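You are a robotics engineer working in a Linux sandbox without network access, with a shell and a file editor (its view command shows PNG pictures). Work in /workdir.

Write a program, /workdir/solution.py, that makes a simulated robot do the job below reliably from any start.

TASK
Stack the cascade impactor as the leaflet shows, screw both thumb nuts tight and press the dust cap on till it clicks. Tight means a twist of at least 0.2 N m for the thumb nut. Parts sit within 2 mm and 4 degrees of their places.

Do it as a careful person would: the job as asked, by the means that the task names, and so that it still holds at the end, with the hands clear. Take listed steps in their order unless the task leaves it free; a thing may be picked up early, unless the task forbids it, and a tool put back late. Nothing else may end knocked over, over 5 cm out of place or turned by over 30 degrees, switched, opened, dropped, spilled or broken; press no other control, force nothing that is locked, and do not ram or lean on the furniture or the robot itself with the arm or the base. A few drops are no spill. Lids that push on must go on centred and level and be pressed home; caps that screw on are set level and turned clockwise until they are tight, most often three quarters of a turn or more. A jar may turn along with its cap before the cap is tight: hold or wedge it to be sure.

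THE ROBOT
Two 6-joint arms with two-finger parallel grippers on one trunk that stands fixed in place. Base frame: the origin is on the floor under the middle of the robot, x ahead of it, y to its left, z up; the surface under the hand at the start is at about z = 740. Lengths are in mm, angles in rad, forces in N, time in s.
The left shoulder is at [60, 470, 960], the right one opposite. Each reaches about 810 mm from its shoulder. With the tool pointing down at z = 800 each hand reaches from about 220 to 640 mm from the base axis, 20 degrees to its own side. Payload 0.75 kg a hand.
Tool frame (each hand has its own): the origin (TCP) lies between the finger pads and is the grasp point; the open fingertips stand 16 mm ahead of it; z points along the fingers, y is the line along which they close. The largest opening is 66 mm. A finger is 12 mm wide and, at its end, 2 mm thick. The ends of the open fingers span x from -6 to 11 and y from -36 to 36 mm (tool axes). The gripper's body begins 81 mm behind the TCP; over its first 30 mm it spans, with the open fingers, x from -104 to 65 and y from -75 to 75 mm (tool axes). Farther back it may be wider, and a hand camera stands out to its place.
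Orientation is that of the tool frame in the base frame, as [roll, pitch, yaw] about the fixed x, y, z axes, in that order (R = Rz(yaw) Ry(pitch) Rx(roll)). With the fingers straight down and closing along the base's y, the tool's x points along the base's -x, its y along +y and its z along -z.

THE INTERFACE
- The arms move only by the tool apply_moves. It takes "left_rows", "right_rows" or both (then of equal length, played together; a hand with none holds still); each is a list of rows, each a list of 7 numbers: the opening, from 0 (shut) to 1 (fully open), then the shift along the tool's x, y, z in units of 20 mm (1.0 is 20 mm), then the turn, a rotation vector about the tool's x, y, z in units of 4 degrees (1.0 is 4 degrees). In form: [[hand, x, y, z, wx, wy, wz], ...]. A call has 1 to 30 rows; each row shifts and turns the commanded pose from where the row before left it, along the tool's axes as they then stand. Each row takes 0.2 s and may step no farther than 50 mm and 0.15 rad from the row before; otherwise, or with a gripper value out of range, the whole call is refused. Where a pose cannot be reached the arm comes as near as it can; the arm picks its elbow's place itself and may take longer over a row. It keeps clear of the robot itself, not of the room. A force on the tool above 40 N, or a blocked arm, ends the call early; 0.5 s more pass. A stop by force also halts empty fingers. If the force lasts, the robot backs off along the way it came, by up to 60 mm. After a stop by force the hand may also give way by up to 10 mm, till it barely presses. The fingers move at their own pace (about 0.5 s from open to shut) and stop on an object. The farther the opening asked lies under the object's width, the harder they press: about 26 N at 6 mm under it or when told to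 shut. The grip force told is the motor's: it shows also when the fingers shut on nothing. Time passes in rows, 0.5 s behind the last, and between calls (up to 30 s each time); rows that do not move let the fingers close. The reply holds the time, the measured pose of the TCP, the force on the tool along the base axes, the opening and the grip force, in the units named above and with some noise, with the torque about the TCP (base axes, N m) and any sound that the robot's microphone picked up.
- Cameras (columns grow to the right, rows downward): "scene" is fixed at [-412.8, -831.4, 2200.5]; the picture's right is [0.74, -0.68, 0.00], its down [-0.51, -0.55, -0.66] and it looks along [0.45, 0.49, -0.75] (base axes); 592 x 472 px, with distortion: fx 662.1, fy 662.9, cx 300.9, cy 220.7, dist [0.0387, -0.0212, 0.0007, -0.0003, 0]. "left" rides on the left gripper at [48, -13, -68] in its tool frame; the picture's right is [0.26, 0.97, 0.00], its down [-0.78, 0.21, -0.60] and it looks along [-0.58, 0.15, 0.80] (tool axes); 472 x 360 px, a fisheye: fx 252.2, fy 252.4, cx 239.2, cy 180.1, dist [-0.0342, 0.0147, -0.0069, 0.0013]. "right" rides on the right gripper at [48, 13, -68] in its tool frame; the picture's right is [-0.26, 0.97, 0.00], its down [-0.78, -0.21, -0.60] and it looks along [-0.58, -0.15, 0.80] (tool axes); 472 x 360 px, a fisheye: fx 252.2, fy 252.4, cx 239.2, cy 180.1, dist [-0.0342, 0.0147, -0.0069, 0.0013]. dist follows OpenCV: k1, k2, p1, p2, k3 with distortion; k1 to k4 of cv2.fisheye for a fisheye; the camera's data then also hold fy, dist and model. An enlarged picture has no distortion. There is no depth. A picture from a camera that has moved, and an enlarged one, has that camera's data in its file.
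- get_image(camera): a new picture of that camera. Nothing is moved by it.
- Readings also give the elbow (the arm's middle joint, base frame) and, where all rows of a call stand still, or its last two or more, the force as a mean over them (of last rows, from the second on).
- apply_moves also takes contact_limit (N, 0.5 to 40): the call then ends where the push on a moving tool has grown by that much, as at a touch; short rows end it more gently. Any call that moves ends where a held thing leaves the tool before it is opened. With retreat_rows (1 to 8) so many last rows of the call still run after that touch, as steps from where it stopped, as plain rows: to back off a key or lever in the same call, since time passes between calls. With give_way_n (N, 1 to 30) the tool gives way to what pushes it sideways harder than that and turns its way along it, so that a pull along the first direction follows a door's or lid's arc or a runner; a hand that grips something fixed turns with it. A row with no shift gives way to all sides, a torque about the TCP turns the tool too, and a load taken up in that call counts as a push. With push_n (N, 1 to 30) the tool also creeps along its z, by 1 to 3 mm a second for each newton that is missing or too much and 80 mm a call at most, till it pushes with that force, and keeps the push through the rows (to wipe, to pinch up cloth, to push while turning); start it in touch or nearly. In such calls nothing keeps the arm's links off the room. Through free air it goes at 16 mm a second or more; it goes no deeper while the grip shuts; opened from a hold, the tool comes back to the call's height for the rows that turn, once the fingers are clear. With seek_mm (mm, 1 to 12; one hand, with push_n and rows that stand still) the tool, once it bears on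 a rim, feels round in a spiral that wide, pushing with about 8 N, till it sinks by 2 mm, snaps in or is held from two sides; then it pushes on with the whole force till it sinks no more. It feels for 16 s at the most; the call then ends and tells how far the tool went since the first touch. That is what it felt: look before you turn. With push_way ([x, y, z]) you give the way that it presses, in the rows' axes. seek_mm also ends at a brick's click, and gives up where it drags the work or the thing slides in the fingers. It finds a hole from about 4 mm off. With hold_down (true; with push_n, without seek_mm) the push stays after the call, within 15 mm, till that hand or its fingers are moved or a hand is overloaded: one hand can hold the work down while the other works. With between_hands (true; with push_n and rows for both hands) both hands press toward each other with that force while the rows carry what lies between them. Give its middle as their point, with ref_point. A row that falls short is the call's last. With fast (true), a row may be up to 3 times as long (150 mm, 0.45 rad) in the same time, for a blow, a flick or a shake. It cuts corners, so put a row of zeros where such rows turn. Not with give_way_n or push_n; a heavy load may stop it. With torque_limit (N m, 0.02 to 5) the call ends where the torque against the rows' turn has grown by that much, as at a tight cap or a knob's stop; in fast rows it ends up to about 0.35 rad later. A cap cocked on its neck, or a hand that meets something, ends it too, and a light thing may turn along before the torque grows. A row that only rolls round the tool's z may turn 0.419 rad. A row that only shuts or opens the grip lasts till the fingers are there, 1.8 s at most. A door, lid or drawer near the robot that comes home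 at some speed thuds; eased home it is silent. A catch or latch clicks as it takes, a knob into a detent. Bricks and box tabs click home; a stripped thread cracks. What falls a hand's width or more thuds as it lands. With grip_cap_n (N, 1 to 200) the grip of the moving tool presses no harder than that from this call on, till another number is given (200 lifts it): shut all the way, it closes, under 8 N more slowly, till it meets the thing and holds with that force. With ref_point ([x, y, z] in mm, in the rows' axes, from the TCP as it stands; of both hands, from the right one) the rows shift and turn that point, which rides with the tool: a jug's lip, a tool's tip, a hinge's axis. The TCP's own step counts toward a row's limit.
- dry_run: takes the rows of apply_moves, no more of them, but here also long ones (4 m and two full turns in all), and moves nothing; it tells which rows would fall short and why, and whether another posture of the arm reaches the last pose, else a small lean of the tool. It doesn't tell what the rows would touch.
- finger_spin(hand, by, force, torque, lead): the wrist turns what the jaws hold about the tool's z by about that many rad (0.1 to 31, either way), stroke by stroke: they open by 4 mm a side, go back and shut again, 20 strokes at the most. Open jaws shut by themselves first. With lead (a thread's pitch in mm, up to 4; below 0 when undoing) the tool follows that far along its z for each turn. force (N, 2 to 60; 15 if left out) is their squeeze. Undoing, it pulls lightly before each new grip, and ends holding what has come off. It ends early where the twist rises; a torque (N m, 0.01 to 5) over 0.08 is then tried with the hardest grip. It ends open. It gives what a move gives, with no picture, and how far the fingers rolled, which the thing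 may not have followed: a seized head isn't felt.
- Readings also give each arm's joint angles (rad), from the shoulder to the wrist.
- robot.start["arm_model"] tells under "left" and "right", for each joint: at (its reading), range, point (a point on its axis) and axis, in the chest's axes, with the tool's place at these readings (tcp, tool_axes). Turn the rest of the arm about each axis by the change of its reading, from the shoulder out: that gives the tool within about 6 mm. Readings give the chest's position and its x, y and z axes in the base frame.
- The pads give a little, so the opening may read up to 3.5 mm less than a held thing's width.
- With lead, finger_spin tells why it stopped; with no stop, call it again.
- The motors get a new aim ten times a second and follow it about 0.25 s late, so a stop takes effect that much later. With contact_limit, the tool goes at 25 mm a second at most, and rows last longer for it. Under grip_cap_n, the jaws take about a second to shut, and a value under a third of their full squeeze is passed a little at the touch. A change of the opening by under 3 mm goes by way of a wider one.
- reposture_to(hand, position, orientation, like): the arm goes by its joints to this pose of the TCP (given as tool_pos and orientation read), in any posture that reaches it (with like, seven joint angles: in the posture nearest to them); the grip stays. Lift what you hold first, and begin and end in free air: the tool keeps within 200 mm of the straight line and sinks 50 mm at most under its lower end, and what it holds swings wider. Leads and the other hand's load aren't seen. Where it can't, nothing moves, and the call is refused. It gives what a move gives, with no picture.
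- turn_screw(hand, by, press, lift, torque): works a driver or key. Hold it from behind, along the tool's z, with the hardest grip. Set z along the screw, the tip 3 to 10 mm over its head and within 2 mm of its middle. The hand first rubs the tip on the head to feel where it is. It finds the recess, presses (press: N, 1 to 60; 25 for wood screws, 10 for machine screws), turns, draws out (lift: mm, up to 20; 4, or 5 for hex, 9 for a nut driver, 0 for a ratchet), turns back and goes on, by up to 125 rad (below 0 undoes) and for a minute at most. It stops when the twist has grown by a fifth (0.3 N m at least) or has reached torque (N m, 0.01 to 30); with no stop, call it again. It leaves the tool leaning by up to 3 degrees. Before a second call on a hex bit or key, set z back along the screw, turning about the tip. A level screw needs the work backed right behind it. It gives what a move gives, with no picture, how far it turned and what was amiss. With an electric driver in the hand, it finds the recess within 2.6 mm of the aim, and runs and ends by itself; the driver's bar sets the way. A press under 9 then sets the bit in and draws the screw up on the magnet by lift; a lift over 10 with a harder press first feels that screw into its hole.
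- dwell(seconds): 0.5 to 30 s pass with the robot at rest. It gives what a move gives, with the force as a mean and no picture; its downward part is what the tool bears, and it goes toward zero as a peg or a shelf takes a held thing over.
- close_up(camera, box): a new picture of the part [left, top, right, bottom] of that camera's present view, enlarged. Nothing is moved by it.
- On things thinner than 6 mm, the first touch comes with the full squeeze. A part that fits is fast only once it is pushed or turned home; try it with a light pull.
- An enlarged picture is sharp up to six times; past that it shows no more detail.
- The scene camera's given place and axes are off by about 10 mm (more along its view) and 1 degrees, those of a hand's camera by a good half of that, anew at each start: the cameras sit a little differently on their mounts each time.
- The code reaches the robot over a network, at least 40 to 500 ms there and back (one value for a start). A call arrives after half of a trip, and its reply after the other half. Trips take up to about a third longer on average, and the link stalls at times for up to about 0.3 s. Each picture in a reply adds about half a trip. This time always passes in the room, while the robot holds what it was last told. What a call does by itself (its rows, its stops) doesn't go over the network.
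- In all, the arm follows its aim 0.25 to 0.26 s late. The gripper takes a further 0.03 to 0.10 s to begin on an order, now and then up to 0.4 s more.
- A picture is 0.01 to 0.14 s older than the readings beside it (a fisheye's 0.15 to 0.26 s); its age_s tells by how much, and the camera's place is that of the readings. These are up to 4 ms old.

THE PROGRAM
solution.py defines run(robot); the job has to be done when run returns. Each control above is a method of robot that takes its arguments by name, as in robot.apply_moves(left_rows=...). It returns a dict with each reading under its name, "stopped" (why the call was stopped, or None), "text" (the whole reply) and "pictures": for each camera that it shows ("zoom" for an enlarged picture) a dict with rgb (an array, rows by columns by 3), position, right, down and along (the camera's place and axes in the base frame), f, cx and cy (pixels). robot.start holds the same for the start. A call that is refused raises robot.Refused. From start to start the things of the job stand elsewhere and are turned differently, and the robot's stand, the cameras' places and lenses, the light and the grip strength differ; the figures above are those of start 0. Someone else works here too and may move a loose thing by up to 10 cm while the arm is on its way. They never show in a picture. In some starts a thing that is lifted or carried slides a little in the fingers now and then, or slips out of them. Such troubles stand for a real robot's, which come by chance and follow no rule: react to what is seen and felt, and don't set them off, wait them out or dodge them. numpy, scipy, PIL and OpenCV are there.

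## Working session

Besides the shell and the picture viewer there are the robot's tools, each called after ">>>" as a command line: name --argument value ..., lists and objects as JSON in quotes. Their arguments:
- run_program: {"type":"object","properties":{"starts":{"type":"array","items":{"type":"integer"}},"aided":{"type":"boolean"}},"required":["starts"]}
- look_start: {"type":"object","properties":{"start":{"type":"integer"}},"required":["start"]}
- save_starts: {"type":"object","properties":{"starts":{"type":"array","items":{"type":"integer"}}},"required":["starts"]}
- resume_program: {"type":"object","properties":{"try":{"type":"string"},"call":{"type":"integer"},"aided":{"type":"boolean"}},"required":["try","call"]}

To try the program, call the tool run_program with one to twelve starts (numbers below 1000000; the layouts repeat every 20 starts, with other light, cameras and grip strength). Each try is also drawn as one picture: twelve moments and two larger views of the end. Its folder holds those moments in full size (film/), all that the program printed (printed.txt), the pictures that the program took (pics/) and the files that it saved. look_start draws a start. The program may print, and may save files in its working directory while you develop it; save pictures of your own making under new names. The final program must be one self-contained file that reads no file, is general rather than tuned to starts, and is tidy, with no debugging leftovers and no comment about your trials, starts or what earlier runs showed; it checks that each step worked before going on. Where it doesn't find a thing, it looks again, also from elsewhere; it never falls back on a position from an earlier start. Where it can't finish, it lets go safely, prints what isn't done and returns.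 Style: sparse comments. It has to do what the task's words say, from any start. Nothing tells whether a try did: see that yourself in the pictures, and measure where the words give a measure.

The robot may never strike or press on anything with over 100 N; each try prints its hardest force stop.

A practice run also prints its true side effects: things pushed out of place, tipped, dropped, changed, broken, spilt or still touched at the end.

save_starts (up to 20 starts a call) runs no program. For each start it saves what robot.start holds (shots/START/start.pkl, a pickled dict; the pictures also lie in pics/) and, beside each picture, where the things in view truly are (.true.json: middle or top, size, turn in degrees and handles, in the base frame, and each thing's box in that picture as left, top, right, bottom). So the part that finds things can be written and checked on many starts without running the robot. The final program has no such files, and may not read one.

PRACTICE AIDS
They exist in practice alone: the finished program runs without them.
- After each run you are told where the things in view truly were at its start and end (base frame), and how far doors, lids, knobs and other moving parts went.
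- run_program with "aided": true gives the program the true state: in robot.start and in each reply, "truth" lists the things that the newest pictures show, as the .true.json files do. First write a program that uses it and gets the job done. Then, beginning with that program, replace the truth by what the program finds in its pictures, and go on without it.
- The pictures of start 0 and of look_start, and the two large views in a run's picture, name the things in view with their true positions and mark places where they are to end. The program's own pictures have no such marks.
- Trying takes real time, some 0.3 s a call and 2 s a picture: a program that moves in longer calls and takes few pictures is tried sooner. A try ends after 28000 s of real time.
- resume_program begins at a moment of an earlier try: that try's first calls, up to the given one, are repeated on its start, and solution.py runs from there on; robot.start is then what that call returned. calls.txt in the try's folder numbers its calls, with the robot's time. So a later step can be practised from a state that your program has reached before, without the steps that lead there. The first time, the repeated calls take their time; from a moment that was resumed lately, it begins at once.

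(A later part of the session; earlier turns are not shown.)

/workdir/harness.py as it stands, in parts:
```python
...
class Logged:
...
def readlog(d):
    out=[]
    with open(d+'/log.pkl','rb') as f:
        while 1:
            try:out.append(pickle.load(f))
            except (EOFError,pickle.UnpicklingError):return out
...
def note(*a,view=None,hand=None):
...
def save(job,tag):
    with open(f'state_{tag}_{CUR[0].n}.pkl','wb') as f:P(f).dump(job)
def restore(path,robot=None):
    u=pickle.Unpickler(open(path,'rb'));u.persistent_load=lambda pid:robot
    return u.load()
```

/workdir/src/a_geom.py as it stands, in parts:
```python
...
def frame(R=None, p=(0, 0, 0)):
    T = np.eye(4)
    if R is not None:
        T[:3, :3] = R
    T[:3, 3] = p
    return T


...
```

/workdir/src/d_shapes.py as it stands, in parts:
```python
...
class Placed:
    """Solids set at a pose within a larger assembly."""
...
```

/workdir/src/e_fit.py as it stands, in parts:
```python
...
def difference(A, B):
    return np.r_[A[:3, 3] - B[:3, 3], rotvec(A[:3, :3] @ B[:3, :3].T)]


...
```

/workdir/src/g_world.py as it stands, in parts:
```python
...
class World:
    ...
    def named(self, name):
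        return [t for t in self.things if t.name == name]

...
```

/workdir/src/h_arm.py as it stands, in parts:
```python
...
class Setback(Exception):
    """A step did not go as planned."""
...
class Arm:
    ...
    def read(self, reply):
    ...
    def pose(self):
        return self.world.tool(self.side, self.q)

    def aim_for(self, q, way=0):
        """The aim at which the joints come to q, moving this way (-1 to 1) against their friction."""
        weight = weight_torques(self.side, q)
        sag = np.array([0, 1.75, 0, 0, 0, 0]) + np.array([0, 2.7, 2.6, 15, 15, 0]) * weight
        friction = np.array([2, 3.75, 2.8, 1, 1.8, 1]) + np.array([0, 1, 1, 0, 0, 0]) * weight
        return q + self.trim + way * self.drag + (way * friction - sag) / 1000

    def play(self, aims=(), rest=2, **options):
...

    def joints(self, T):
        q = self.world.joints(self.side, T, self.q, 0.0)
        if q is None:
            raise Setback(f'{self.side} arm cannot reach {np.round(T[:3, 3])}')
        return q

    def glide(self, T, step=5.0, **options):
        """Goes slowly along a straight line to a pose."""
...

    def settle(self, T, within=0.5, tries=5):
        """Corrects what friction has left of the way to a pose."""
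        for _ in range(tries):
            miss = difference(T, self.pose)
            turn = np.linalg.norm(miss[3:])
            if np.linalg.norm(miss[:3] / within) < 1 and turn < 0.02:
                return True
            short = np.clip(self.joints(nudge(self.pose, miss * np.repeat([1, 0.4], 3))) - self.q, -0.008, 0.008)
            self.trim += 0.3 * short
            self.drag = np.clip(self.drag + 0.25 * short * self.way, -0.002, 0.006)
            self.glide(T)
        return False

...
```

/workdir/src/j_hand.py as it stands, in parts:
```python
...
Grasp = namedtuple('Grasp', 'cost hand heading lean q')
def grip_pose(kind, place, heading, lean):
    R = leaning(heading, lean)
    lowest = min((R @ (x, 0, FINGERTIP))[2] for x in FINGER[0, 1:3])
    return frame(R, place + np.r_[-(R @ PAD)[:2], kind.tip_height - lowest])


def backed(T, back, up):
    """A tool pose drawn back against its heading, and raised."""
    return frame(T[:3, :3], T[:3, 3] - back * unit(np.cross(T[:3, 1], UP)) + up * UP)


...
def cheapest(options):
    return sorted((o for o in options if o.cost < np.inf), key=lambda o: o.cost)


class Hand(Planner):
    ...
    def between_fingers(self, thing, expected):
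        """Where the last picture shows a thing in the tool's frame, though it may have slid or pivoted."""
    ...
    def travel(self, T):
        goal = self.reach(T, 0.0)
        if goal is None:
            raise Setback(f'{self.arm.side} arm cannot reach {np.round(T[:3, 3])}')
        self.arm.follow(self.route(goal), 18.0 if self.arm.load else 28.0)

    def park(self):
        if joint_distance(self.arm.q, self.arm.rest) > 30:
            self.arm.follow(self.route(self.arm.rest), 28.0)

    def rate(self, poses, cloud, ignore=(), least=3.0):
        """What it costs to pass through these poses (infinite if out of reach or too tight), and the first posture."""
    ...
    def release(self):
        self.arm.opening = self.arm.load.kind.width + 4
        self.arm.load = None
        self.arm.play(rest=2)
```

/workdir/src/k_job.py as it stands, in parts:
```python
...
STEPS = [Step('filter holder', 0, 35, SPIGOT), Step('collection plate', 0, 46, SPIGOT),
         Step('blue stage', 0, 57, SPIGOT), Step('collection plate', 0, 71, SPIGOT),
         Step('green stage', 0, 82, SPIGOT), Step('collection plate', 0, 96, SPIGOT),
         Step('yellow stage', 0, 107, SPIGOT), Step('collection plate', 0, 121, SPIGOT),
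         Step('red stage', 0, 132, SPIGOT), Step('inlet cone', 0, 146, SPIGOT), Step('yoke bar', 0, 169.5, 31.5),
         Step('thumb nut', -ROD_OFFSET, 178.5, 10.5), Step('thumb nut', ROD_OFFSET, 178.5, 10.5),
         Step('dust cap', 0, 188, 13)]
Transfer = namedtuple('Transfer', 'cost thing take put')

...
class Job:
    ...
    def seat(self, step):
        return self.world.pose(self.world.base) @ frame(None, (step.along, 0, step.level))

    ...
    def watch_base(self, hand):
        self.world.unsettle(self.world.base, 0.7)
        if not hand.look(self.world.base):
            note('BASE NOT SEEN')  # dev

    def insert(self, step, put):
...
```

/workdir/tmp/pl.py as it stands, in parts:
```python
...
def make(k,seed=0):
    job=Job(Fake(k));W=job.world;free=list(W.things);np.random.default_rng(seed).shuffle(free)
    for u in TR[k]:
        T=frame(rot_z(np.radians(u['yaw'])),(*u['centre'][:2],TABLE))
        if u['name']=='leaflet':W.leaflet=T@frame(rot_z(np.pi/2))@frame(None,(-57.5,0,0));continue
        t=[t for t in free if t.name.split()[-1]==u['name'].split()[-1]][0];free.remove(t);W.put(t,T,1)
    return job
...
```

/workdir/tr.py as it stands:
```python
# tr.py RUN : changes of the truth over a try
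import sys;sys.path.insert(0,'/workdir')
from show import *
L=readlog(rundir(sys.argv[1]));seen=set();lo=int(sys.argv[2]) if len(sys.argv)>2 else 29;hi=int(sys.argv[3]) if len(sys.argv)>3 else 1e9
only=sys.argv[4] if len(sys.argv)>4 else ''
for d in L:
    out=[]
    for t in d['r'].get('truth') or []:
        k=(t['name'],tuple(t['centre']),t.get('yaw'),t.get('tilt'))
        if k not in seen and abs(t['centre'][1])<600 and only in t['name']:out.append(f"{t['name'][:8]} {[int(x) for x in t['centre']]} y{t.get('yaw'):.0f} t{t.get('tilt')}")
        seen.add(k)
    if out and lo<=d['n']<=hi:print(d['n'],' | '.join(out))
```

View /workdir/tmp/a.png

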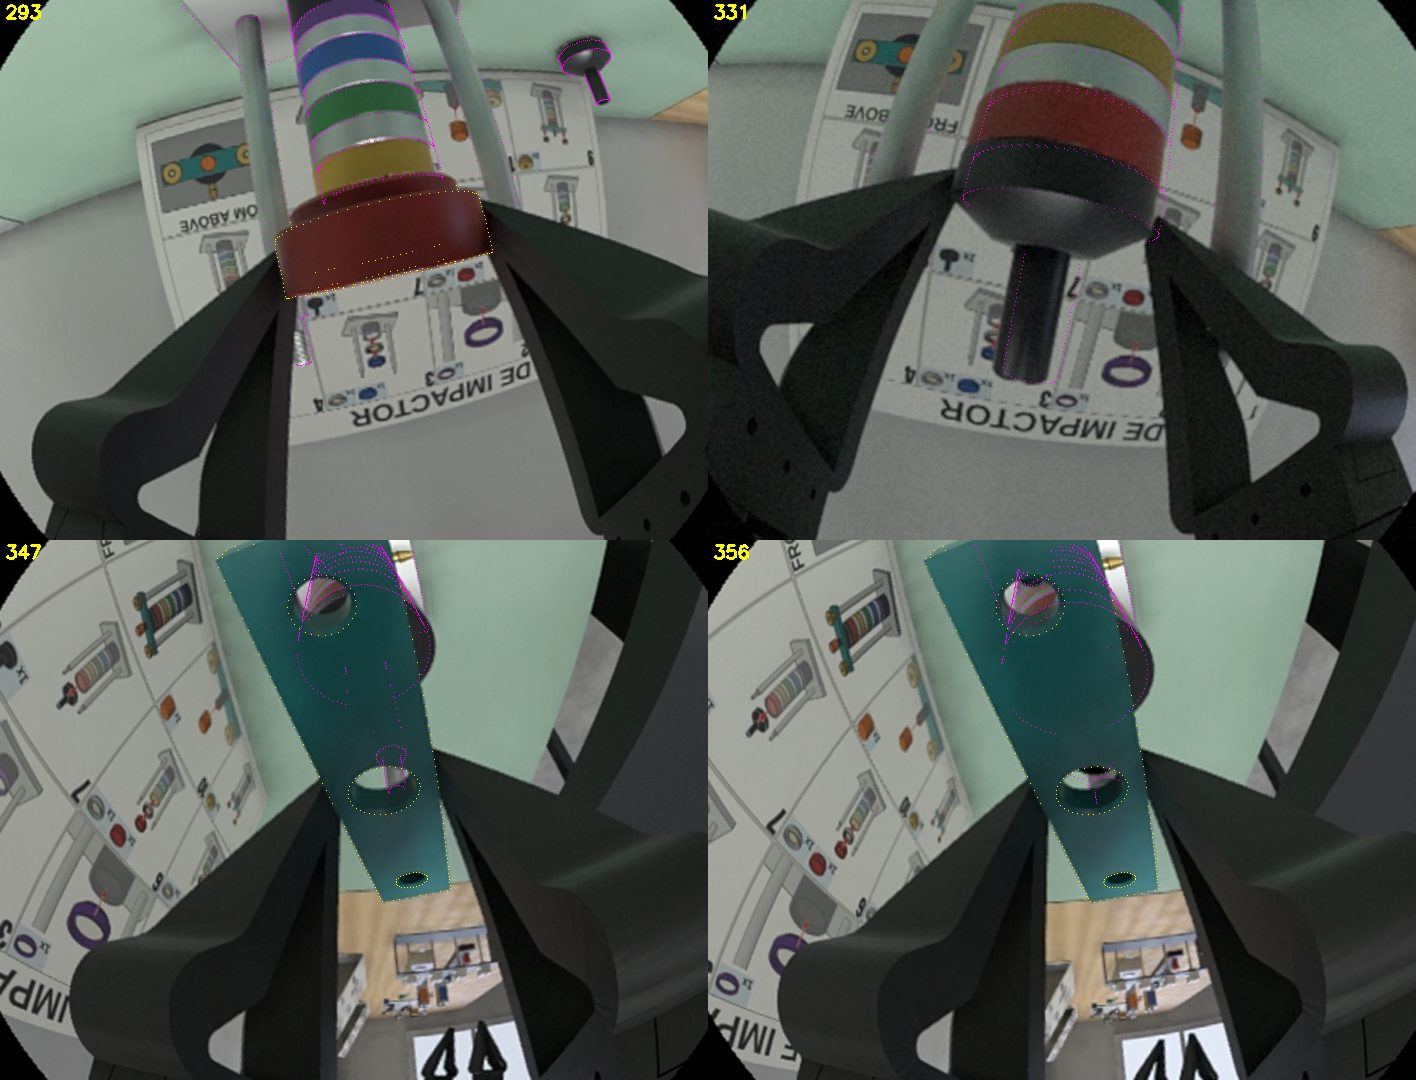

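```bash
cd /workdir && export OMP_NUM_THREADS=1; grep -E "^[0-9]+ " runs/013_start9/out.txt | cut -c1-150 | tail -8;  python show.py 013 13 19 21 23 -c 2 -s 1.3
```

```text
11 look right [] 1 [-0.1  0.   0.  -0.1  0.2 -0.1]
13 load [0.78, 0.78, 0.76] [-0.1  0.1  0.2 -0.7  0.3  0. ] 25.5
13 look right [] 2 [-0.1  0.1 -0.  -0.3 -1.7  0. ]
13 rod 0.7968464079719132 0.7592592592592593 [-0.4 -0.3 -0.1 -0.  -0.  -0. ]
16 above [ 0.   0.3 12.5  1.8 -1.  -0.4] [-1.8 -1.9 -2.7]
18 down [-0.1  0.2  6.1  1.4  2.6 -0.1] [0.7 2.8 2.6]
20 spin [  -3.7   -1.8   -3.5   -1.    -0.7 -118.6] None None 0.2]
22 spin [   -1.3    -5.6    -5.2    23.5     9.1 -1119.2] the grip shut on nothing None 
```

View /workdir/tmp/a.png

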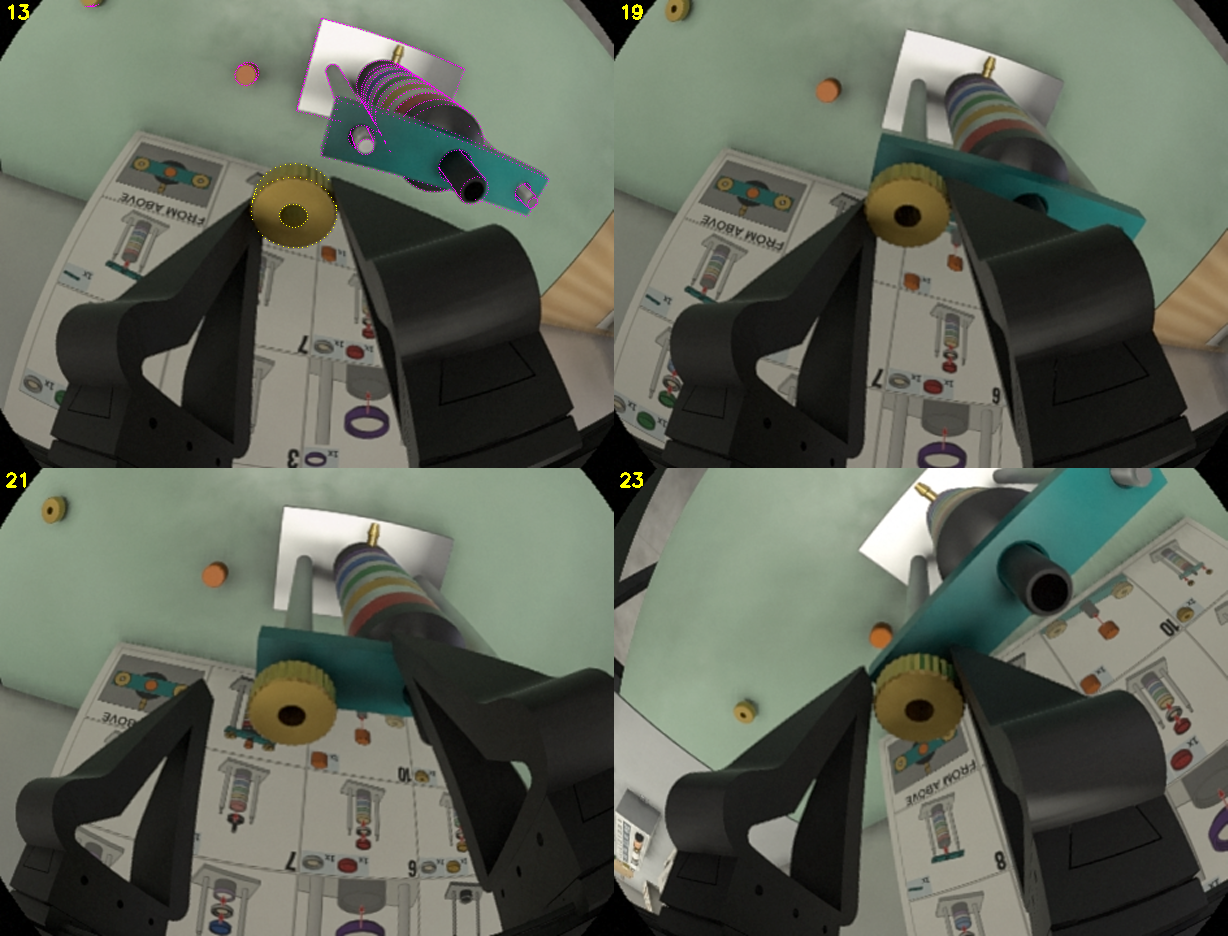

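```bash
cd /workdir
python - <<'E'
s=open('src/h_arm.py').read()
s=s.replace('''    def settle(self''','''    def sweep(self, poses, **options):
        """Follows a curve closely, leading each joint against its friction."""
        route = [self.q]
        for T in poses:
            route.append(self.joints(T, route[-1]))
        ways = np.clip(np.gradient(route[1:], axis=0) / 0.001, -1, 1)
        aims = [self.aim_for(q, way) for q, way in zip(route[1:], ways)]
        return self.play([*aims, self.aim_for(route[-1])], rest=0, **options)

    def settle(self''')
s=s.replace('''    def joints(self, T):
        q = self.world.joints(self.side, T, self.q, 0.0)''','''    def joints(self, T, near=None):
        q = self.world.joints(self.side, T, self.q if near is None else near, 0.0)''')
open('src/h_arm.py','w').write(s)
s=open('src/k_job.py').read()
s+='''
    def strokes(self, step):
        """The hand, lean and run of headings (clockwise) that turn a nut best."""
        kind, place, found = KINDS[step.name], self.seat(step)[:3, 3], []
        headings = -STROKE_STEP * np.arange(round(2 * np.pi / STROKE_STEP))
        for hand, lean in itertools.product(self.hands, np.radians(LEANS)):
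            cloud = hand.cloud(kind.width + 9)
            poses = [grip_pose(kind, place, heading, lean) for heading in headings]
            rated = 2 * [hand.rate([backed(G, 0, 28), G], cloud) for G in poses]
            for count, k in itertools.product((7, 10, 13, 17, 21), range(len(headings))):
                costs, postures = zip(*rated[k:k + count])
                if max(costs) < np.inf and np.abs(np.diff(postures, axis=0)).max() < 3 * STROKE_STEP:
                    cost = np.mean(costs) + 8 * lean + 50 / count
                    found.append(Grasp(cost, hand, headings[k] + headings[:count], lean, postures[0]))
        if not found:
            raise Setback('no hand can turn the thumb nut')
        return cheapest(found)[0]
'''
s=s.replace("Transfer = named","STROKE_STEP = np.radians(7.5)\nLEANS = [0, 10, 20, 30, 40]\nTransfer = named")
open('src/k_job.py','w').write(s)
E
cat > tmp/q.py <<'E'
import sys;sys.path.insert(0,'/workdir/tmp')
from pl import *
for k in range(20):
    job=make(k);W=job.world;o=[]
    for step in STEPS[:13]:
        t=[t for t in W.named(step.name) if t.loose][0];t.loose=False
        if step.name=='thumb nut':
            try:s=job.strokes(step);o.append(f'{s.hand.arm.side[0]} lean {np.degrees(s.lean):.0f} span {np.degrees(np.ptp(s.heading)):.0f} c{s.cost:.0f}')
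            except Setback:o.append('FAIL')
        else:W.base.solids.append(Placed(t.solids,frame(None,(step.along,0,step.level))))
    print(k,*o,sep=' | ')
E
export OMP_NUM_THREADS=1; time python tmp/q.py; head -3 runs/013_start9/calls.txt | cut -c1-200; tail -6 runs/013_start9/calls.txt | cut -c1-100
```

```text
0 | l lean 0 span 150 c3 | l lean 20 span 120 c7
1 | r lean 0 span 150 c3 | r lean 0 span 150 c3
2 | l lean 0 span 150 c4 | l lean 0 span 150 c4
3 | r lean 0 span 150 c5 | r lean 0 span 150 c3
4 | r lean 30 span 90 c9 | r lean 10 span 150 c5
5 | l lean 20 span 90 c8 | r lean 20 span 120 c7
6 | l lean 30 span 68 c11 | l lean 10 span 150 c5
7 | l lean 0 span 150 c3 | l lean 10 span 120 c6
8 | r lean 0 span 150 c4 | l lean 10 span 150 c5
9 | r lean 0 span 150 c3 | l lean 0 span 150 c4
10 | r lean 20 span 120 c7 | r lean 0 span 150 c3
11 | l lean 0 span 150 c4 | r lean 0 span 150 c3
12 | r lean 20 span 90 c8 | r lean 0 span 150 c4
13 | l lean 0 span 150 c4 | r lean 0 span 150 c5
14 | l lean 0 span 150 c3 | r lean 20 span 120 c7
15 | l lean 20 span 120 c7 | r lean 10 span 150 c5
16 | r lean 0 span 150 c3 | r lean 0 span 150 c5
17 | r lean 30 span 90 c9 | r lean 0 span 150 c4
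18 | l lean 30 span 90 c9 | r lean 30 span 90 c9
19 | l lean 10 span 150 c5 | r lean 0 span 150 c4
1 1.7 s reposture_to
2 3.2 s reposture_to
3 6.6 s apply_moves
342 663.4 s apply_moves
343 663.5 s get_image
344 736.1 s finger_spin
345 736.1 s get_image
346 759.0 s finger_spin
347 759.1 s get_image
real	0m35.969s
user	0m35.449s
sys	0m0.035s
```

```bash
cd /workdir && cat > solution.py <<'E'
import sys,glob;sys.path[:0]=['/workdir/src','/workdir']
from harness import *
from k_job import *
def run(robot):
    robot=Logged(robot);job=restore(glob.glob('/workdir/runs/013_start9/state_on*')[0],robot);W=job.world
    step=STEPS[11];hand=job.put.hand;arm=hand.arm;nut=arm.load
    hand.release();arm.glide(backed(arm.pose,0,28))
    LEANS[:]=[30];plan=job.strokes(step)
    if plan.hand is not hand:hand.park()
    hand=plan.hand;arm=hand.arm;H=plan.heading[:13];note(arm.side,np.degrees(H[[0,-1]]))
    place=job.seat(step)[:3,3]+6*UP
    G=lambda h,dz=0:grip_pose(nut.kind,place+dz*UP,h,plan.lean)
    def find():
        job.watch_base(hand)
        T=arm.pose@hand.between_fingers(nut,inv(arm.pose)@frame(None,place))
        d=T[:3,3]-job.seat(step)[:3,3];note('nut',d,W.x[W.base.slot]*[1,1,57.3])
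        return job.seat(step)[:3,3]+d[2]*UP
    arm.opening=36;hand.travel(G(H[0],28));place=find()
    arm.glide(G(H[0]));place=find();limit=0.3
    for k in range(32):
        arm.settle(G(H[0]),np.array([.8,.8,1.5]),2)
        arm.opening=17;arm.play();t0=arm.torque;g0=arm.gap
        try:
            r=arm.sweep([G(h,(h-H[0])*0.2) for h in H],torque_limit=limit)
            note('turned',difference(arm.pose,G(H[-1]))*[1,1,1,1e3,1e3,1e3],arm.force,100*t0[2],100*arm.torque[2],g0,arm.gap,r.get('heard'))
            back=H[::-1]
        except Setback as e:
            note('STOP',e,arm.force,100*t0,100*arm.torque);limit+=0.15;save(job,'stop')
            h=np.arctan2(-arm.pose[0,1],arm.pose[1,1]);back=np.linspace(H[0]+(h-H[0]+np.pi)%(2*np.pi)-np.pi,H[0],6)
        arm.opening=36;arm.play()
        arm.sweep([G(h) for h in back]);place=find()
        if limit>0.8:break
    arm.glide(backed(arm.pose,0,35))
E
```

```text
(no output)
```

>>> resume_program --try "013_start9" --call 343 --aided true

```text
start 9: the program ran to its end; ended at 1088 s after 214 calls; force stops 0; side effects: none; picture: runs/014_start9/film.png
truly, at the start (base frame, mm): impactor base middle [403.0, -23.0, 834.0], turned 99.0 degrees; filter holder middle [418.0, -409.0, 748.0], turned -99.0 degrees; collection plate middle [301.0, -298.0, 748.0], turned -72.0 degrees; jet stage middle [505.0, 287.0, 749.0], turned -154.0 degrees; collection plate middle [450.0, 178.0, 748.0], turned 16.0 degrees; jet stage middle [307.0, -205.0, 749.0], turned -166.0 degrees; collection plate middle [395.0, 99.0, 748.0], turned -94.0 degrees; jet stage middle [377.0, 266.0, 749.0], turned -59.0 degrees; collection plate middle [281.0, 32.0, 748.0], turned -119.0 degrees; jet stage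 middle [387.0, -221.0, 749.0], turned 3.0 degrees; inlet cone middle [471.0, -196.0, 767.0], turned 5.0 degrees; yoke bar middle [288.0, -85.0, 744.0], turned -122.0 degrees; thumb nut middle [387.0, -322.0, 747.0], turned 166.0 degrees; thumb nut middle [463.0, -268.0, 747.0], turned 116.0 degrees; dust cap middle [436.0, -140.0, 748.0], turned -169.0 degrees; leaflet middle [583.0, -30.0, 888.0], turned -90.0 degrees
truly, at the end (base frame, mm): impactor base middle [447.0, -45.0, 834.0], turned 90.0 degrees; filter holder middle [447.0, -45.0, 783.0], turned -9.0 degrees; collection plate middle [449.0, -44.0, 844.0], turned 10.0 degrees; jet stage middle [448.0, -45.0, 806.0], turned 167.0 degrees; collection plate middle [447.0, -45.0, 794.0], turned -5.0 degrees; jet stage middle [449.0, -44.0, 831.0], turned -83.0 degrees; collection plate middle [448.0, -44.0, 819.0], turned -93.0 degrees; jet stage middle [449.0, -45.0, 856.0], turned -119.0 degrees; collection plate middle [449.0, -44.0, 869.0], turned -138.0 degrees; jet stage middle [448.0, -45.0, 881.0], turned 34.0 degrees; inlet cone middle [447.0, -45.0, 913.0], turned 19.0 degrees; yoke bar middle [447.0, -45.0, 913.0], turned -90.0 degrees; thumb nut middle [387.0, -322.0, 747.0], turned 166.0 degrees; thumb nut middle [447.0, -93.0, 925.0], turned 129.0 degrees; dust cap middle [436.0, -140.0, 748.0], turned -169.0 degrees; leaflet middle [583.0, -30.0, 888.0], turned -90.0 degrees
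```

```bash
cd /workdir && export OMP_NUM_THREADS=1; grep -vE " (look|load) " runs/014_start9/out.txt | cut -c1-330; python tr.py 014 0 999 thumb | awk '{printf "%s; ", $0}' | sed 's/thumb nu //g'
```

```text
2 right [-225. -315.]
4 nut [-0.4 -0.2  7. ] [395.2 -21.9  97.4]
6 nut [-0.3 -0.4  6.9] [395.4 -22.   97. ]
8 turned [-0.5  0.5 -0.5  1.5 -1.1  7.9] [-0.2  0.6 -0.4] 3.0 -1.0 25.6 25.6 None
11 nut [-0.1 -0.6  7.3] [395.8 -22.   97.4]
15 turned [ 1.   1.  -0.4  4.8 -1.6  5.5] [2.5 3.1 0.7] -9.0 5.0 25.5 25.6 None
18 nut [-0.  -1.   7.4] [397.3 -21.6  97.8]
22 turned [ 1.3 -0.  -0.4  5.7 -0.2 -5.4] [ 3.4  4.  -0.3] 0.0 -1.0 25.5 25.5 None
25 nut [-0.1 -0.6  6.1] [398.8 -22.7  98.4]
29 turned [-1.  -0.2  0.3  4.4 -2.3  1.8] [-3.4 -2.8  2.1] -8.0 0.0 25.6 25.5 None
32 nut [-0.3 -0.4  5.8] [399.3 -22.9  98.7]
36 turned [ 1.2 -0.2 -1.2  0.2 -1.5  4.7] [ 0.  -0.3  0.5] -13.0 1.0 25.5 25.5 None
39 nut [ 0.1 -0.7  6.4] [401.1 -22.9  99.9]
43 turned [ 0.8  0.3  1.4  4.4 -0.8  8.4] [-2.1 -2.4  3.7] -3.0 -1.0 25.5 25.5 None
46 nut [-0.  -0.7  5.6] [401.5 -23.9 100.8]
50 turned [ 0.5  0.8 -0.3  6.2 -2.4  1.6] [-3.2 -1.9  3.7] 7.000000000000001 -4.0 25.3 25.3 None
53 nut [-0.5 -0.4  4.7] [402.3 -24.1 101.2]
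57 turned [-0.   0.4  0.8  6.1 -2.2 10.5] [-4.9 -3.4  2.1] -1.0 4.0 25.5 25.5 None
60 nut [-0.3 -0.3  4.4] [402.4 -23.8 102. ]
64 turned [ 0.6 -0.3  0.9  3.3 -4.3  1.4] [-1.7 -2.9  1.8] 15.0 -3.0 25.5 25.3 None
67 nut [-0.2 -0.3  4.2] [403.2 -24.4 103.3]
71 turned [ 1.4  1.2  0.5  3.6 -0.2  9.1] [-2.1 -1.6  4.3] -6.0 1.0 25.6 25.5 None
74 nut [-0.1 -0.3  3.7] [404.2 -25.  103.4]
76 turned [ 1.2  1.5  2.2  7.5 -3.2 -3.8] [-3.6 -2.2  3.9] -15.0 3.0 25.3 25.3 None
79 nut [ 0.  -0.4  3.4] [404.4 -25.2 103.8]
81 turned [ 0.3  1.2  0.6  4.6 -1.2  6.7] [-3.8 -2.2  2.6] -3.0 -3.0 25.5 25.5 None
84 nut [-0.1  0.1  3.1] [404.7 -25.3 103.7]
88 turned [-0.   0.5  1.6  9.  -1.8  8.2] [-3.9 -3.2  3.2] 16.0 -1.0 25.3 25.3 None
91 nut [-0.1 -0.2  3. ] [404.4 -25.1 104.1]
93 turned [-0.3  0.5  0.8  5.5  0.4 12.2] [-2.2 -2.5  3.3] -10.0 0.0 25.5 25.5 None
96 nut [ 0.2 -0.1  2.8] [404.2 -25.6 104.3]
98 turned [-0.1  1.6  0.9  9.7 -8.2  7.9] [-0.2  0.4  5.8] -10.0 2.0 25.3 25.3 None
101 nut [ 0.4 -0.2  2.3] [404.2 -25.6 104.1]
103 turned [ 0.3  1.5  0.9  9.2 -2.5  8.8] [-3.3 -3.3  4.6] 4.0 5.0 25.5 25.5 None
106 nut [ 0.2 -0.   1.8] [404.5 -25.4 104.1]
110 turned [ 0.2  0.9 -2.   2.3  0.3  7.8] [-1.7 -0.1  3.2] -2.0 0.0 25.5 25.3 None
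113 nut [-0.1 -0.4  1.7] [404.2 -25.5 104.8]
117 turned [-0.   0.8 -1.3  3.7 -2.3  9.7] [-3.2 -3.5  3.1] -10.0 4.0 25.5 25.5 None
120 nut [-0.  -0.2  1.4] [405.  -25.6 104.9]
124 turned [-0.3  1.4 -2.7  3.8  3.2  0.2] [-3.6 -1.5  3.2] -2.0 -1.0 25.5 25.5 None
127 nut [ 0.2 -0.3  1.6] [405.  -25.5 104.9]
130 turned [-0.4  1.  -0.6  2.7  1.3 10.1] [-5.  -4.4  2.3] 2.0 2.0 25.5 25.5 None
133 nut [ 0.1 -0.2  1. ] [405.  -25.7 104.9]
136 turned [ 0.1  1.   1.3  5.8 -1.4  6.1] [-4.1 -3.4  4.5] 3.0 2.0 25.5 25.5 None
139 nut [ 0.2 -0.1  0.4] [405.1 -25.9 105. ]
143 turned [-0.5  0.6 -1.4  3.   1.7 11.1] [-4.3 -3.5  3.9] 5.0 2.0 25.5 25.5 None
146 nut [-0.1  0.2 -0.1] [405.4 -26.1 105. ]
149 turned [-0.7  1.3  0.1  0.8 -4.7 14.6] [-4.  -2.4  4.3] 13.0 2.0 25.3 25.3 None
152 nut [-0.1 -0.4  0.3] [405.3 -25.5 105.1]
154 turned [-0.   0.6  0.5  3.5  1.4  9. ] [-5.9 -4.2  3.8] -4.0 2.0 25.5 25.5 None
157 nut [-0.1 -0.3 -0.5] [405.5 -25.9 105.2]
161 STOP right arm stopped: stopped in row 12 (right hand): the torque grew by the amount asked; the commanded pose is now the measured one [-0.9  0.7  0. ] [13.  1. -6.] [  0. -16. -20.]
164 nut [ 0.2 -0.5 -0.3] [406.1 -25.8 104.6]
168 turned [  2.5   1.2   2.9  12.7 -17.   24.2] [ 1.1  0.9 -0.2] 5.0 6.0 25.6 25.6 None
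171 nut [ 0.1  0.2 -0.9] [408.2 -25.9 105.2]
175 turned [  3.7   2.    5.9  13.5 -24.1  26.1] [1.3 1.6 0.5] 14.000000000000002 -7.000000000000001 25.6 21.7 None
178 BASE NOT SEEN
178 nut [ 0.6 -7.8 -0.6] [408.2 -25.9 105.2]
182 turned [  7.   -0.2   5.5  17.4 -39.   34.1] [5.4 5.6 0.7] -7.000000000000001 9.0 17.5 16.9 None
185 BASE NOT SEEN
185 nut [ 0.   0.  -0.6] [408.2 -25.9 105.2]
189 turned [  6.4  -1.1   5.6  15.2 -41.5  33.1] [5.1 4.3 0.3] -5.0 2.0 16.5 16.7 None
192 BASE NOT SEEN
192 nut [-1.8 -7.5 -5.8] [408.2 -25.9 105.2]
196 turned [  8.5  -1.4  10.   20.4 -58.2  39.4] [4.1 2.8 2.8] -11.0 6.0 17.7 17.5 None
199 BASE NOT SEEN
199 nut [ 3.8 -9.1 -4.8] [408.2 -25.9 105.2]
203 turned [ -4.1   1.7  -3.2   6.1 -14.3  41.7] [-1.5 -0.3 -1. ] 2.0 0.0 17.5 17.3 None
206 BASE NOT SEEN
206 nut [11.9 -9.9 -4.1] [408.2 -25.9 105.2]
210 turned [ -4.2   0.4  -4.3   3.1 -16.2  39.7] [-0.7  0.6 -1.1] -11.0 -3.0 17.3 16.9 None
213 BASE NOT SEEN
213 nut [ 8.2 -4.9 -8.9] [408.2 -25.9 105.2]
0 [387, -322, 747] y166 t0 | [406, -69, 932] y173 t0; 7 [407, -70, 932] y173 t0; 8 [407, -70, 932] y84 t0; 14 [409, -70, 932] y83 t0; 15 [409, -70, 932] y-6 t0; 21 [411, -70, 932] y-6 t0; 22 [411, -70, 932] y-95 t0; 28 [412, -70, 932] y-96 t0; 29 [412, -70, 931] y176 t0; 35 [413, -70, 931] y176 t0; 36 [415, -71, 931] y86 t0; 42 [417, -71, 931] y86 t0; 43 [416, -71, 931] y-3 t0; 49 [416, -71, 931] y-4 t0; 50 [417, -71, 930] y-94 t0; 51 [416, -71, 930] y-93 t0; 56 [418, -71, 930] y-94 t0; 57 [419, -71, 930] y177 t0; 58 [417, -71, 930] y177 t0; 63 [418, -71, 930] y176 t0; 64 [420, -71, 930] y86 t0; 70 [421, -71, 930] y85 t0; 71 [422, -71, 929] y-4 t0; 72 [421, -71, 929] y-4 t0; 76 [423, -71, 929] y-94 t0; 77 [421, -71, 929] y-94 t0; 80 [422, -71, 929] y-94 t0; 81 [423, -71, 929] y176 t0; 82 [422,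 -71, 929] y177 t0; 87 [422, -72, 929] y176 t0; 88 [424, -71, 929] y87 t1; 89 [422, -71, 928] y87 t0; 92 [422, -72, 928] y86 t0; 93 [423, -71, 928] y-2 t0; 94 [422, -72, 928] y-2 t0; 98 [422, -72, 928] y-92 t0; 103 [422, -72, 927] y178 t0; 109 [423, -72, 927] y178 t0; 110 [423, -72, 927] y89 t0; 116 [423, -72, 927] y88 t0; 117 [423, -72, 927] y-1 t0; 124 [423, -72, 927] y-91 t0; 125 [423, -72, 927] y-92 t0; 130 [423, -72, 926] y179 t0; 135 [424, -72, 926] y178 t0; 136 [424, -72, 926] y89 t0; 137 [424, -72, 926] y88 t0; 142 [423, -72, 926] y88 t0; 143 [424, -71, 926] y-1 t0; 144 [424, -72, 926] y-1 t0; 149 [424, -72, 925] y-90 t0; 154 [425, -72, 925] y-180 t0; 155 [424, -72, 925] y-180 t0; 161 [423, -72, 925] y143 t0; 162 [424, -72, 925] y143 t0; 167 [427, -72, 925] y144 t0; 174 [431, -72, 925] y146 t0; 175 [422, -80, 926] y137 t1; 176 [427, -80, 925] y137 t0; 181 [435, -78, 926] y137 t2; 182 [428, -93, 925] y119 t0; 184 [429, -94, 925] y121 t0; 188 [430, -94, 925] y121 t0; 189 [426, -94, 926] y120 t1; 190 [430, -94, 925] y120 t0; 191 [432, -95, 925] y123 t0; 196 [428, -94, 926] y123 t1; 197 [432, -95, 925] y122 t0; 198 [438, -96, 925] y126 t0; 202 [446, -93, 925] y128 t0; 203 [446, -93, 925] y129 t0; 212 [447, -93, 925] y129 t0; 
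```

```bash
cd /workdir
cat > solution.py <<'E'
import sys,glob;sys.path[:0]=['/workdir/src','/workdir']
from harness import *
from k_job import *
def run(robot):
    robot=Logged(robot);job=restore(glob.glob('/workdir/runs/014_start9/state_stop*')[0],robot);W=job.world
    step=STEPS[11];hand=job.put.hand;arm=hand.arm;nut=[t for t in W.named('thumb nut') if not t.loose][0]
    arm.read(robot.start);arm.aim=arm.aim_for(arm.q);arm.opening=36
    H=np.radians(-225-7.5*np.arange(13));place=job.seat(step)[:3,3]
    G=lambda h,dz=0:grip_pose(nut.kind,place+dz*UP,h,np.radians(30))
    yaw=lambda r:[(t['centre'],t['yaw']) for t in r['truth'] if t['name']=='thumb nut' and t['centre'][2]>800]
    def find():
        job.watch_base(hand)
        return (arm.pose@hand.between_fingers(nut,inv(arm.pose)@frame(None,place)))[:3,3]
    for k,limit in enumerate([0.06,0.1,0.12,0.12,0.15,0.2,0.25,0.3,None]):
        place=find();arm.settle(G(H[0]),np.array([.6,.6,1.5]),3)
        arm.opening=17;arm.play()
        try:
            if limit:r=arm.sweep([G(h) for h in H[:13 if k<4 else 7]],torque_limit=limit);note(limit,'turned',yaw(r))
            else:
                for h in H[0]-np.radians(np.arange(2,30,2)):
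                    r=arm.play([arm.aim_for(arm.joints(G(h)))],rest=0);note(np.degrees(np.r_[H[0]-h]),arm.torque*100,arm.force,r[arm.side+'_finger_force'],arm.gap,yaw(r))
        except Setback as e:
            note(limit,'STOP',str(e)[18:40],arm.force,100*arm.torque)
        h=np.arctan2(-arm.pose[0,1],arm.pose[1,1]);d=(h-H[0]+np.pi)%(2*np.pi)-np.pi
        arm.opening=36;r=arm.play();note('hand turned',np.degrees([d]),yaw(r))
        arm.sweep([G(h) for h in np.linspace(H[0]+d,H[0],6)])
    note([t for t in r['truth'] if t['name']=='thumb nut'])
    arm.glide(backed(arm.pose,0,35));W.base.solids.append(Placed(nut.solids,frame(None,(step.along,0,178))));save(job,12)
E
```

```text
(no output)
```

>>> resume_program --try "014_start9" --call 489 --aided true

```text
start 9: the program ran to its end; ended at 1087 s after 86 calls; force stops 0; side effects: none; picture: runs/015_start9/film.png
truly, at the start (base frame, mm): impactor base middle [403.0, -23.0, 834.0], turned 99.0 degrees; filter holder middle [418.0, -409.0, 748.0], turned -99.0 degrees; collection plate middle [301.0, -298.0, 748.0], turned -72.0 degrees; jet stage middle [505.0, 287.0, 749.0], turned -154.0 degrees; collection plate middle [450.0, 178.0, 748.0], turned 16.0 degrees; jet stage middle [307.0, -205.0, 749.0], turned -166.0 degrees; collection plate middle [395.0, 99.0, 748.0], turned -94.0 degrees; jet stage middle [377.0, 266.0, 749.0], turned -59.0 degrees; collection plate middle [281.0, 32.0, 748.0], turned -119.0 degrees; jet stage middle [387.0, -221.0, 749.0], turned 3.0 degrees; inlet cone middle [471.0, -196.0, 767.0], turned 5.0 degrees; yoke bar middle [288.0, -85.0, 744.0], turned -122.0 degrees; thumb nut middle [387.0, -322.0, 747.0], turned 166.0 degrees; thumb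 nut middle [463.0, -268.0, 747.0], turned 116.0 degrees; dust cap middle [436.0, -140.0, 748.0], turned -169.0 degrees; leaflet middle [583.0, -30.0, 888.0], turned -90.0 degrees
truly, at the end (base frame, mm): impactor base middle [415.0, -26.0, 834.0], turned 105.0 degrees; filter holder middle [415.0, -26.0, 783.0], turned 6.0 degrees; collection plate middle [417.0, -24.0, 843.0], turned 25.0 degrees; jet stage middle [416.0, -25.0, 806.0], turned -178.0 degrees; collection plate middle [415.0, -26.0, 794.0], turned 10.0 degrees; jet stage middle [416.0, -24.0, 831.0], turned -68.0 degrees; collection plate middle [416.0, -25.0, 819.0], turned -78.0 degrees; jet stage middle [416.0, -24.0, 856.0], turned -103.0 degrees; collection plate middle [416.0, -25.0, 868.0], turned -123.0 degrees; jet stage middle [416.0, -25.0, 881.0], turned 49.0 degrees; inlet cone middle [415.0, -25.0, 913.0], turned 35.0 degrees; yoke bar middle [415.0, -26.0, 913.0], turned -76.0 degrees; thumb nut middle [387.0, -322.0, 747.0], turned 166.0 degrees; thumb nut middle [427.0, -72.0, 925.0], turned 156.0 degrees; dust cap middle [436.0, -140.0, 748.0], turned -169.0 degrees; leaflet middle [583.0, -30.0, 888.0], turned -90.0 degrees
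```

```bash
cd /workdir && grep -vE " (look|load) " runs/015_start9/out.txt | cut -c1-500; ls runs/015_start9/*.pkl
```

```text
6 0.06 turned [([424.0, -72.0, 925.0], -90.0)]
7 hand turned [-89.3] [([424.0, -72.0, 925.0], -90.0)]
14 0.1 turned [([424.0, -72.0, 925.0], -180.0)]
15 hand turned [-89.4] [([424.0, -72.0, 925.0], -180.0)]
22 0.12 turned [([424.0, -72.0, 925.0], 158.0)]
23 hand turned [-88.2] [([424.0, -72.0, 925.0], 158.0)]
30 0.12 turned [([424.0, -72.0, 925.0], 157.0)]
31 hand turned [-88.1] [([424.0, -72.0, 925.0], 157.0)]
38 0.15 turned [([424.0, -72.0, 925.0], 157.0)]
39 hand turned [-43.8] [([424.0, -72.0, 925.0], 157.0)]
46 0.2 STOP  stopped in row 3 (rig [-5.8 -2.8  0.7] [ 11.  -8. -23.]
47 hand turned [-2.] [([425.0, -72.0, 925.0], 157.0)]
54 0.25 STOP  stopped in row 4 (rig [-5.3 -3.1  0.1] [  6.  -3. -27.]
55 hand turned [-1.4] [([425.0, -72.0, 925.0], 157.0)]
62 0.3 STOP  stopped in row 4 (rig [-3.3 -2.1  0.4] [  3.   4. -23.]
63 hand turned [-2.3] [([426.0, -72.0, 925.0], 157.0)]
70 [2.] [-26.  18.  38.] [ 4.8 -0.2  7.1] 29.3 25.6 [([427.0, -72.0, 925.0], 158.0)]
71 [4.] [-15.  18.  46.] [3.8 0.  6.8] 30.1 25.8 [([427.0, -72.0, 925.0], 157.0)]
72 [6.] [-10.   2.  34.] [ 1.8 -0.4  2.9] 29.9 25.8 [([427.0, -72.0, 925.0], 157.0)]
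73 [8.] [-24.  13.  36.] [2.8 1.1 5.4] 30.2 26.0 [([427.0, -72.0, 925.0], 157.0)]
74 [10.] [-9.  0. 31.] [ 3.1 -0.5  3.7] 30.4 26.0 [([427.0, -72.0, 925.0], 157.0)]
75 [12.] [-20.  17.  31.] [ 3.2 -0.3  6.3] 30.6 25.8 [([427.0, -72.0, 925.0], 157.0)]
76 [14.] [-18.   9.  29.] [3.5 1.3 6. ] 29.1 25.8 [([427.0, -72.0, 925.0], 157.0)]
77 [16.] [-21.  18.  23.] [4.  0.6 5.6] 29.7 25.8 [([427.0, -72.0, 925.0], 157.0)]
78 [18.] [-18.  16.  18.] [4.  2.1 4.6] 29.3 25.6 [([427.0, -72.0, 925.0], 157.0)]
79 [20.] [-19.  22.  19.] [3.3 0.9 4.4] 28.5 25.5 [([427.0, -72.0, 925.0], 157.0)]
80 [22.] [-12.  17.  30.] [3.3 2.2 4.9] 28.2 25.5 [([427.0, -72.0, 925.0], 157.0)]
81 [24.] [-21.  15.  38.] [2.9 2.3 5.4] 28.0 25.5 [([427.0, -72.0, 925.0], 157.0)]
82 [26.] [-11.  15.  41.] [2.5 1.3 4.7] 28.7 25.5 [([427.0, -72.0, 925.0], 157.0)]
83 [28.] [-2.  5. 39.] [2.7 0.4 3.4] 27.9 25.5 [([427.0, -72.0, 925.0], 157.0)]
84 hand turned [-24.8] [([427.0, -72.0, 925.0], 156.0)]
85 [{'name': 'thumb nut', 'centre': [387.0, -322.0, 747.0], 'size': [27.0, 27.0, 15.0], 'yaw': 166.0, 'tilt': 0, 'foot_top_z': [740.0, 755.0]}, {'name': 'thumb nut', 'centre': [427.0, -72.0, 925.0], 'size': [27.0, 27.0, 15.0], 'yaw': 156.0, 'tilt': 0, 'foot_top_z': [917.0, 932.0]}]
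runs/015_start9/log.pkl
runs/015_start9/looks.pkl
runs/015_start9/state_12_86.pkl
```

```bash
cd /workdir && python -c "
from harness import *
L=readlog('runs/015_start9')
for n in (5,6,13,14,21,22,29,30,37,38,45,46,53,54,61,62,69):
    r=L[n]['r'];print(n,round(r['time_s']-L[n-1]['r']['time_s'],1),len(L[n]['kw']['right_rows']),L[n]['kw'].get('torque_limit'),r['right_finger_force'],r['right_finger_gap'],r['right_ft_torque'],r['right_ft_force'],r['stopped'],r.get('heard'),r['text'].split('chest axes')[1][55:])
L=readlog('runs/014_start9')
for n in (153,154,160,161,167,168):
    r=L[n]['r'];print(n,round(r['time_s']-L[n-1]['r']['time_s'],1),len(L[n]['kw']['right_rows']),L[n]['kw'].get('torque_limit'),r['right_finger_force'],r['right_finger_gap'],r['right_ft_torque'],r['right_ft_force'],r['stopped'],r.get('heard'))
"
```

```text
5 1.2 2 None 32.6 25.3 [-0.19, 0.21, 0.1] [2.2, 1.8, 0.9] None None 
6 3.5 14 0.06 32.3 25.3 [0.03, 0.06, 0.0] [-3.2, -1.6, 1.7] None None .0001, 1.0]]
13 1.2 2 None 27.0 25.5 [0.02, -0.14, -0.03] [2.4, 1.0, 3.1] None None .0001, 1.0]]
14 3.4 14 0.1 26.8 25.5 [0.3, -0.04, 0.1] [-0.8, -0.1, 0.0] None None 
21 1.1 2 None 26.6 25.5 [0.07, -0.01, 0.0] [-0.3, -0.1, 0.1] None None 
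22 5.4 14 0.12 28.0 25.6 [0.14, -0.02, 0.27] [0.4, 0.3, -0.4] None None 
29 1.2 2 None 29.6 25.6 [0.07, -0.09, -0.09] [3.4, 0.9, 2.7] None None 1.0]]
30 6.2 14 0.12 29.1 25.6 [0.19, -0.08, 0.32] [-0.3, 1.0, 0.2] None None .0001, 1.0]]
37 1.2 2 None 30.0 25.6 [-0.18, 0.31, 0.12] [1.5, 0.3, 0.5] None None 1.0]]
38 2.2 8 0.15 30.5 25.8 [-0.06, 0.09, 0.24] [1.8, 0.8, 5.2] None None .0001, 1.0]]
45 1.2 2 None 29.3 25.6 [0.08, -0.29, -0.1] [-2.1, -1.1, 0.2] None None .0001, 1.0]]
46 1.2 8 0.2 29.7 25.8 [0.11, -0.08, -0.23] [-5.8, -2.8, 0.7] stopped in row 3 (right hand): the torque grew by the amount asked; the commanded pose is now the measured one None 1.0]]
stopped in row 3 (right hand): the torque grew by the amount asked; the commanded pose is now the measured one
53 1.2 2 None 28.8 25.6 [0.09, -0.1, -0.07] [-3.7, -2.7, 0.5] None None .0001, 1.0]]
54 1.2 8 0.25 29.1 25.6 [0.06, -0.03, -0.27] [-5.3, -3.1, 0.1] stopped in row 4 (right hand): the torque grew by the amount asked; the commanded pose is now the measured one None 1.0]]
stopped in row 4 (right hand): the torque grew by the amount asked; the commanded pose is now the measured one
61 1.1 2 None 29.4 25.6 [0.11, -0.08, -0.04] [-3.1, -2.5, -0.2] None None 1.0]]
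62 1.2 8 0.3 30.7 26.0 [0.03, 0.04, -0.23] [-3.3, -2.1, 0.4] stopped in row 4 (right hand): the torque grew by the amount asked; the commanded pose is now the measured one None .0001, 1.0]]
stopped in row 4 (right hand): the torque grew by the amount asked; the commanded pose is now the measured one
69 1.2 2 None 29.4 25.6 [0.01, -0.03, 0.02] [2.4, 0.4, 2.9] None None .0001, 1.0]]Traceback (most recent call last):
  File "<string>", line 8, in <module>
    r=L[n]['r'];print(n,round(r['time_s']-L[n-1]['r']['time_s'],1),len(L[n]['kw']['right_rows']),L[n]['kw'].get('torque_limit'),r['right_finger_force'],r['right_finger_gap'],r['right_ft_torque'],r['right_ft_force'],r['stopped'],r.get('heard'))
                                          ~~~~~~~~~~~^^^^^^^^^^
KeyError: 'time_s'
```

```bash
cd /workdir
cat > solution.py <<'E'
import sys,glob;sys.path[:0]=['/workdir/src','/workdir']
from harness import *
from k_job import *
def run(robot):
    robot=Logged(robot);job=restore(glob.glob('/workdir/runs/015_start9/state_12*')[0],robot);W=job.world
    step=STEPS[11];hand=job.put.hand;arm=hand.arm;nut=[t for t in W.named('thumb nut') if not t.loose][0]
    h0=np.radians(-250);place=job.seat(step)[:3,3]
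    G=lambda h,dz=0:grip_pose(nut.kind,place+dz*UP,h,lean)
    yaw=lambda r:[t['yaw'] for t in r['truth'] if t['name']=='thumb nut' and t['centre'][2]>800][0]
    def find():
        job.watch_base(hand)
        return (arm.pose@hand.between_fingers(nut,inv(arm.pose)@job.seat(step)))[:3,3]
    def steps(tag,opening,angles):
        nonlocal place
        arm.glide(G(h0));place=find();arm.settle(G(h0),np.array([.6,.6,1.5]),3)
        arm.opening=opening;arm.play();o=[]
        for a in angles:
            r=arm.play([arm.aim_for(arm.joints(G(h0-np.radians(a))))],rest=0)
            h=np.arctan2(-arm.pose[0,1],arm.pose[1,1]);d=(h0-h+np.pi)%(2*np.pi)-np.pi
            o.append(f'{np.degrees(d):.1f}:{arm.torque[2]:.2f}:{yaw(r):.0f}')
        note(tag,*o);arm.opening=36;arm.play()
    for lean in np.radians([30,0]):
        hand.travel(G(h0,30));place=find()
        steps('open',36,np.arange(2,14,2));steps('cw',0,np.arange(1,12,1))
        steps('ccw',0,-np.r_[1:8,8:70:6]);steps('cw',0,np.arange(3,90,3))
    arm.glide(G(h0,2));r=robot.finger_spin(hand=arm.side,by=1.0,force=26,torque=0.3,lead=1.25);note(r['text'].split('chest axes')[1],yaw(r))
```

```text
bash: warning: here-document at line 99 delimited by end-of-file (wanted `E')
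```

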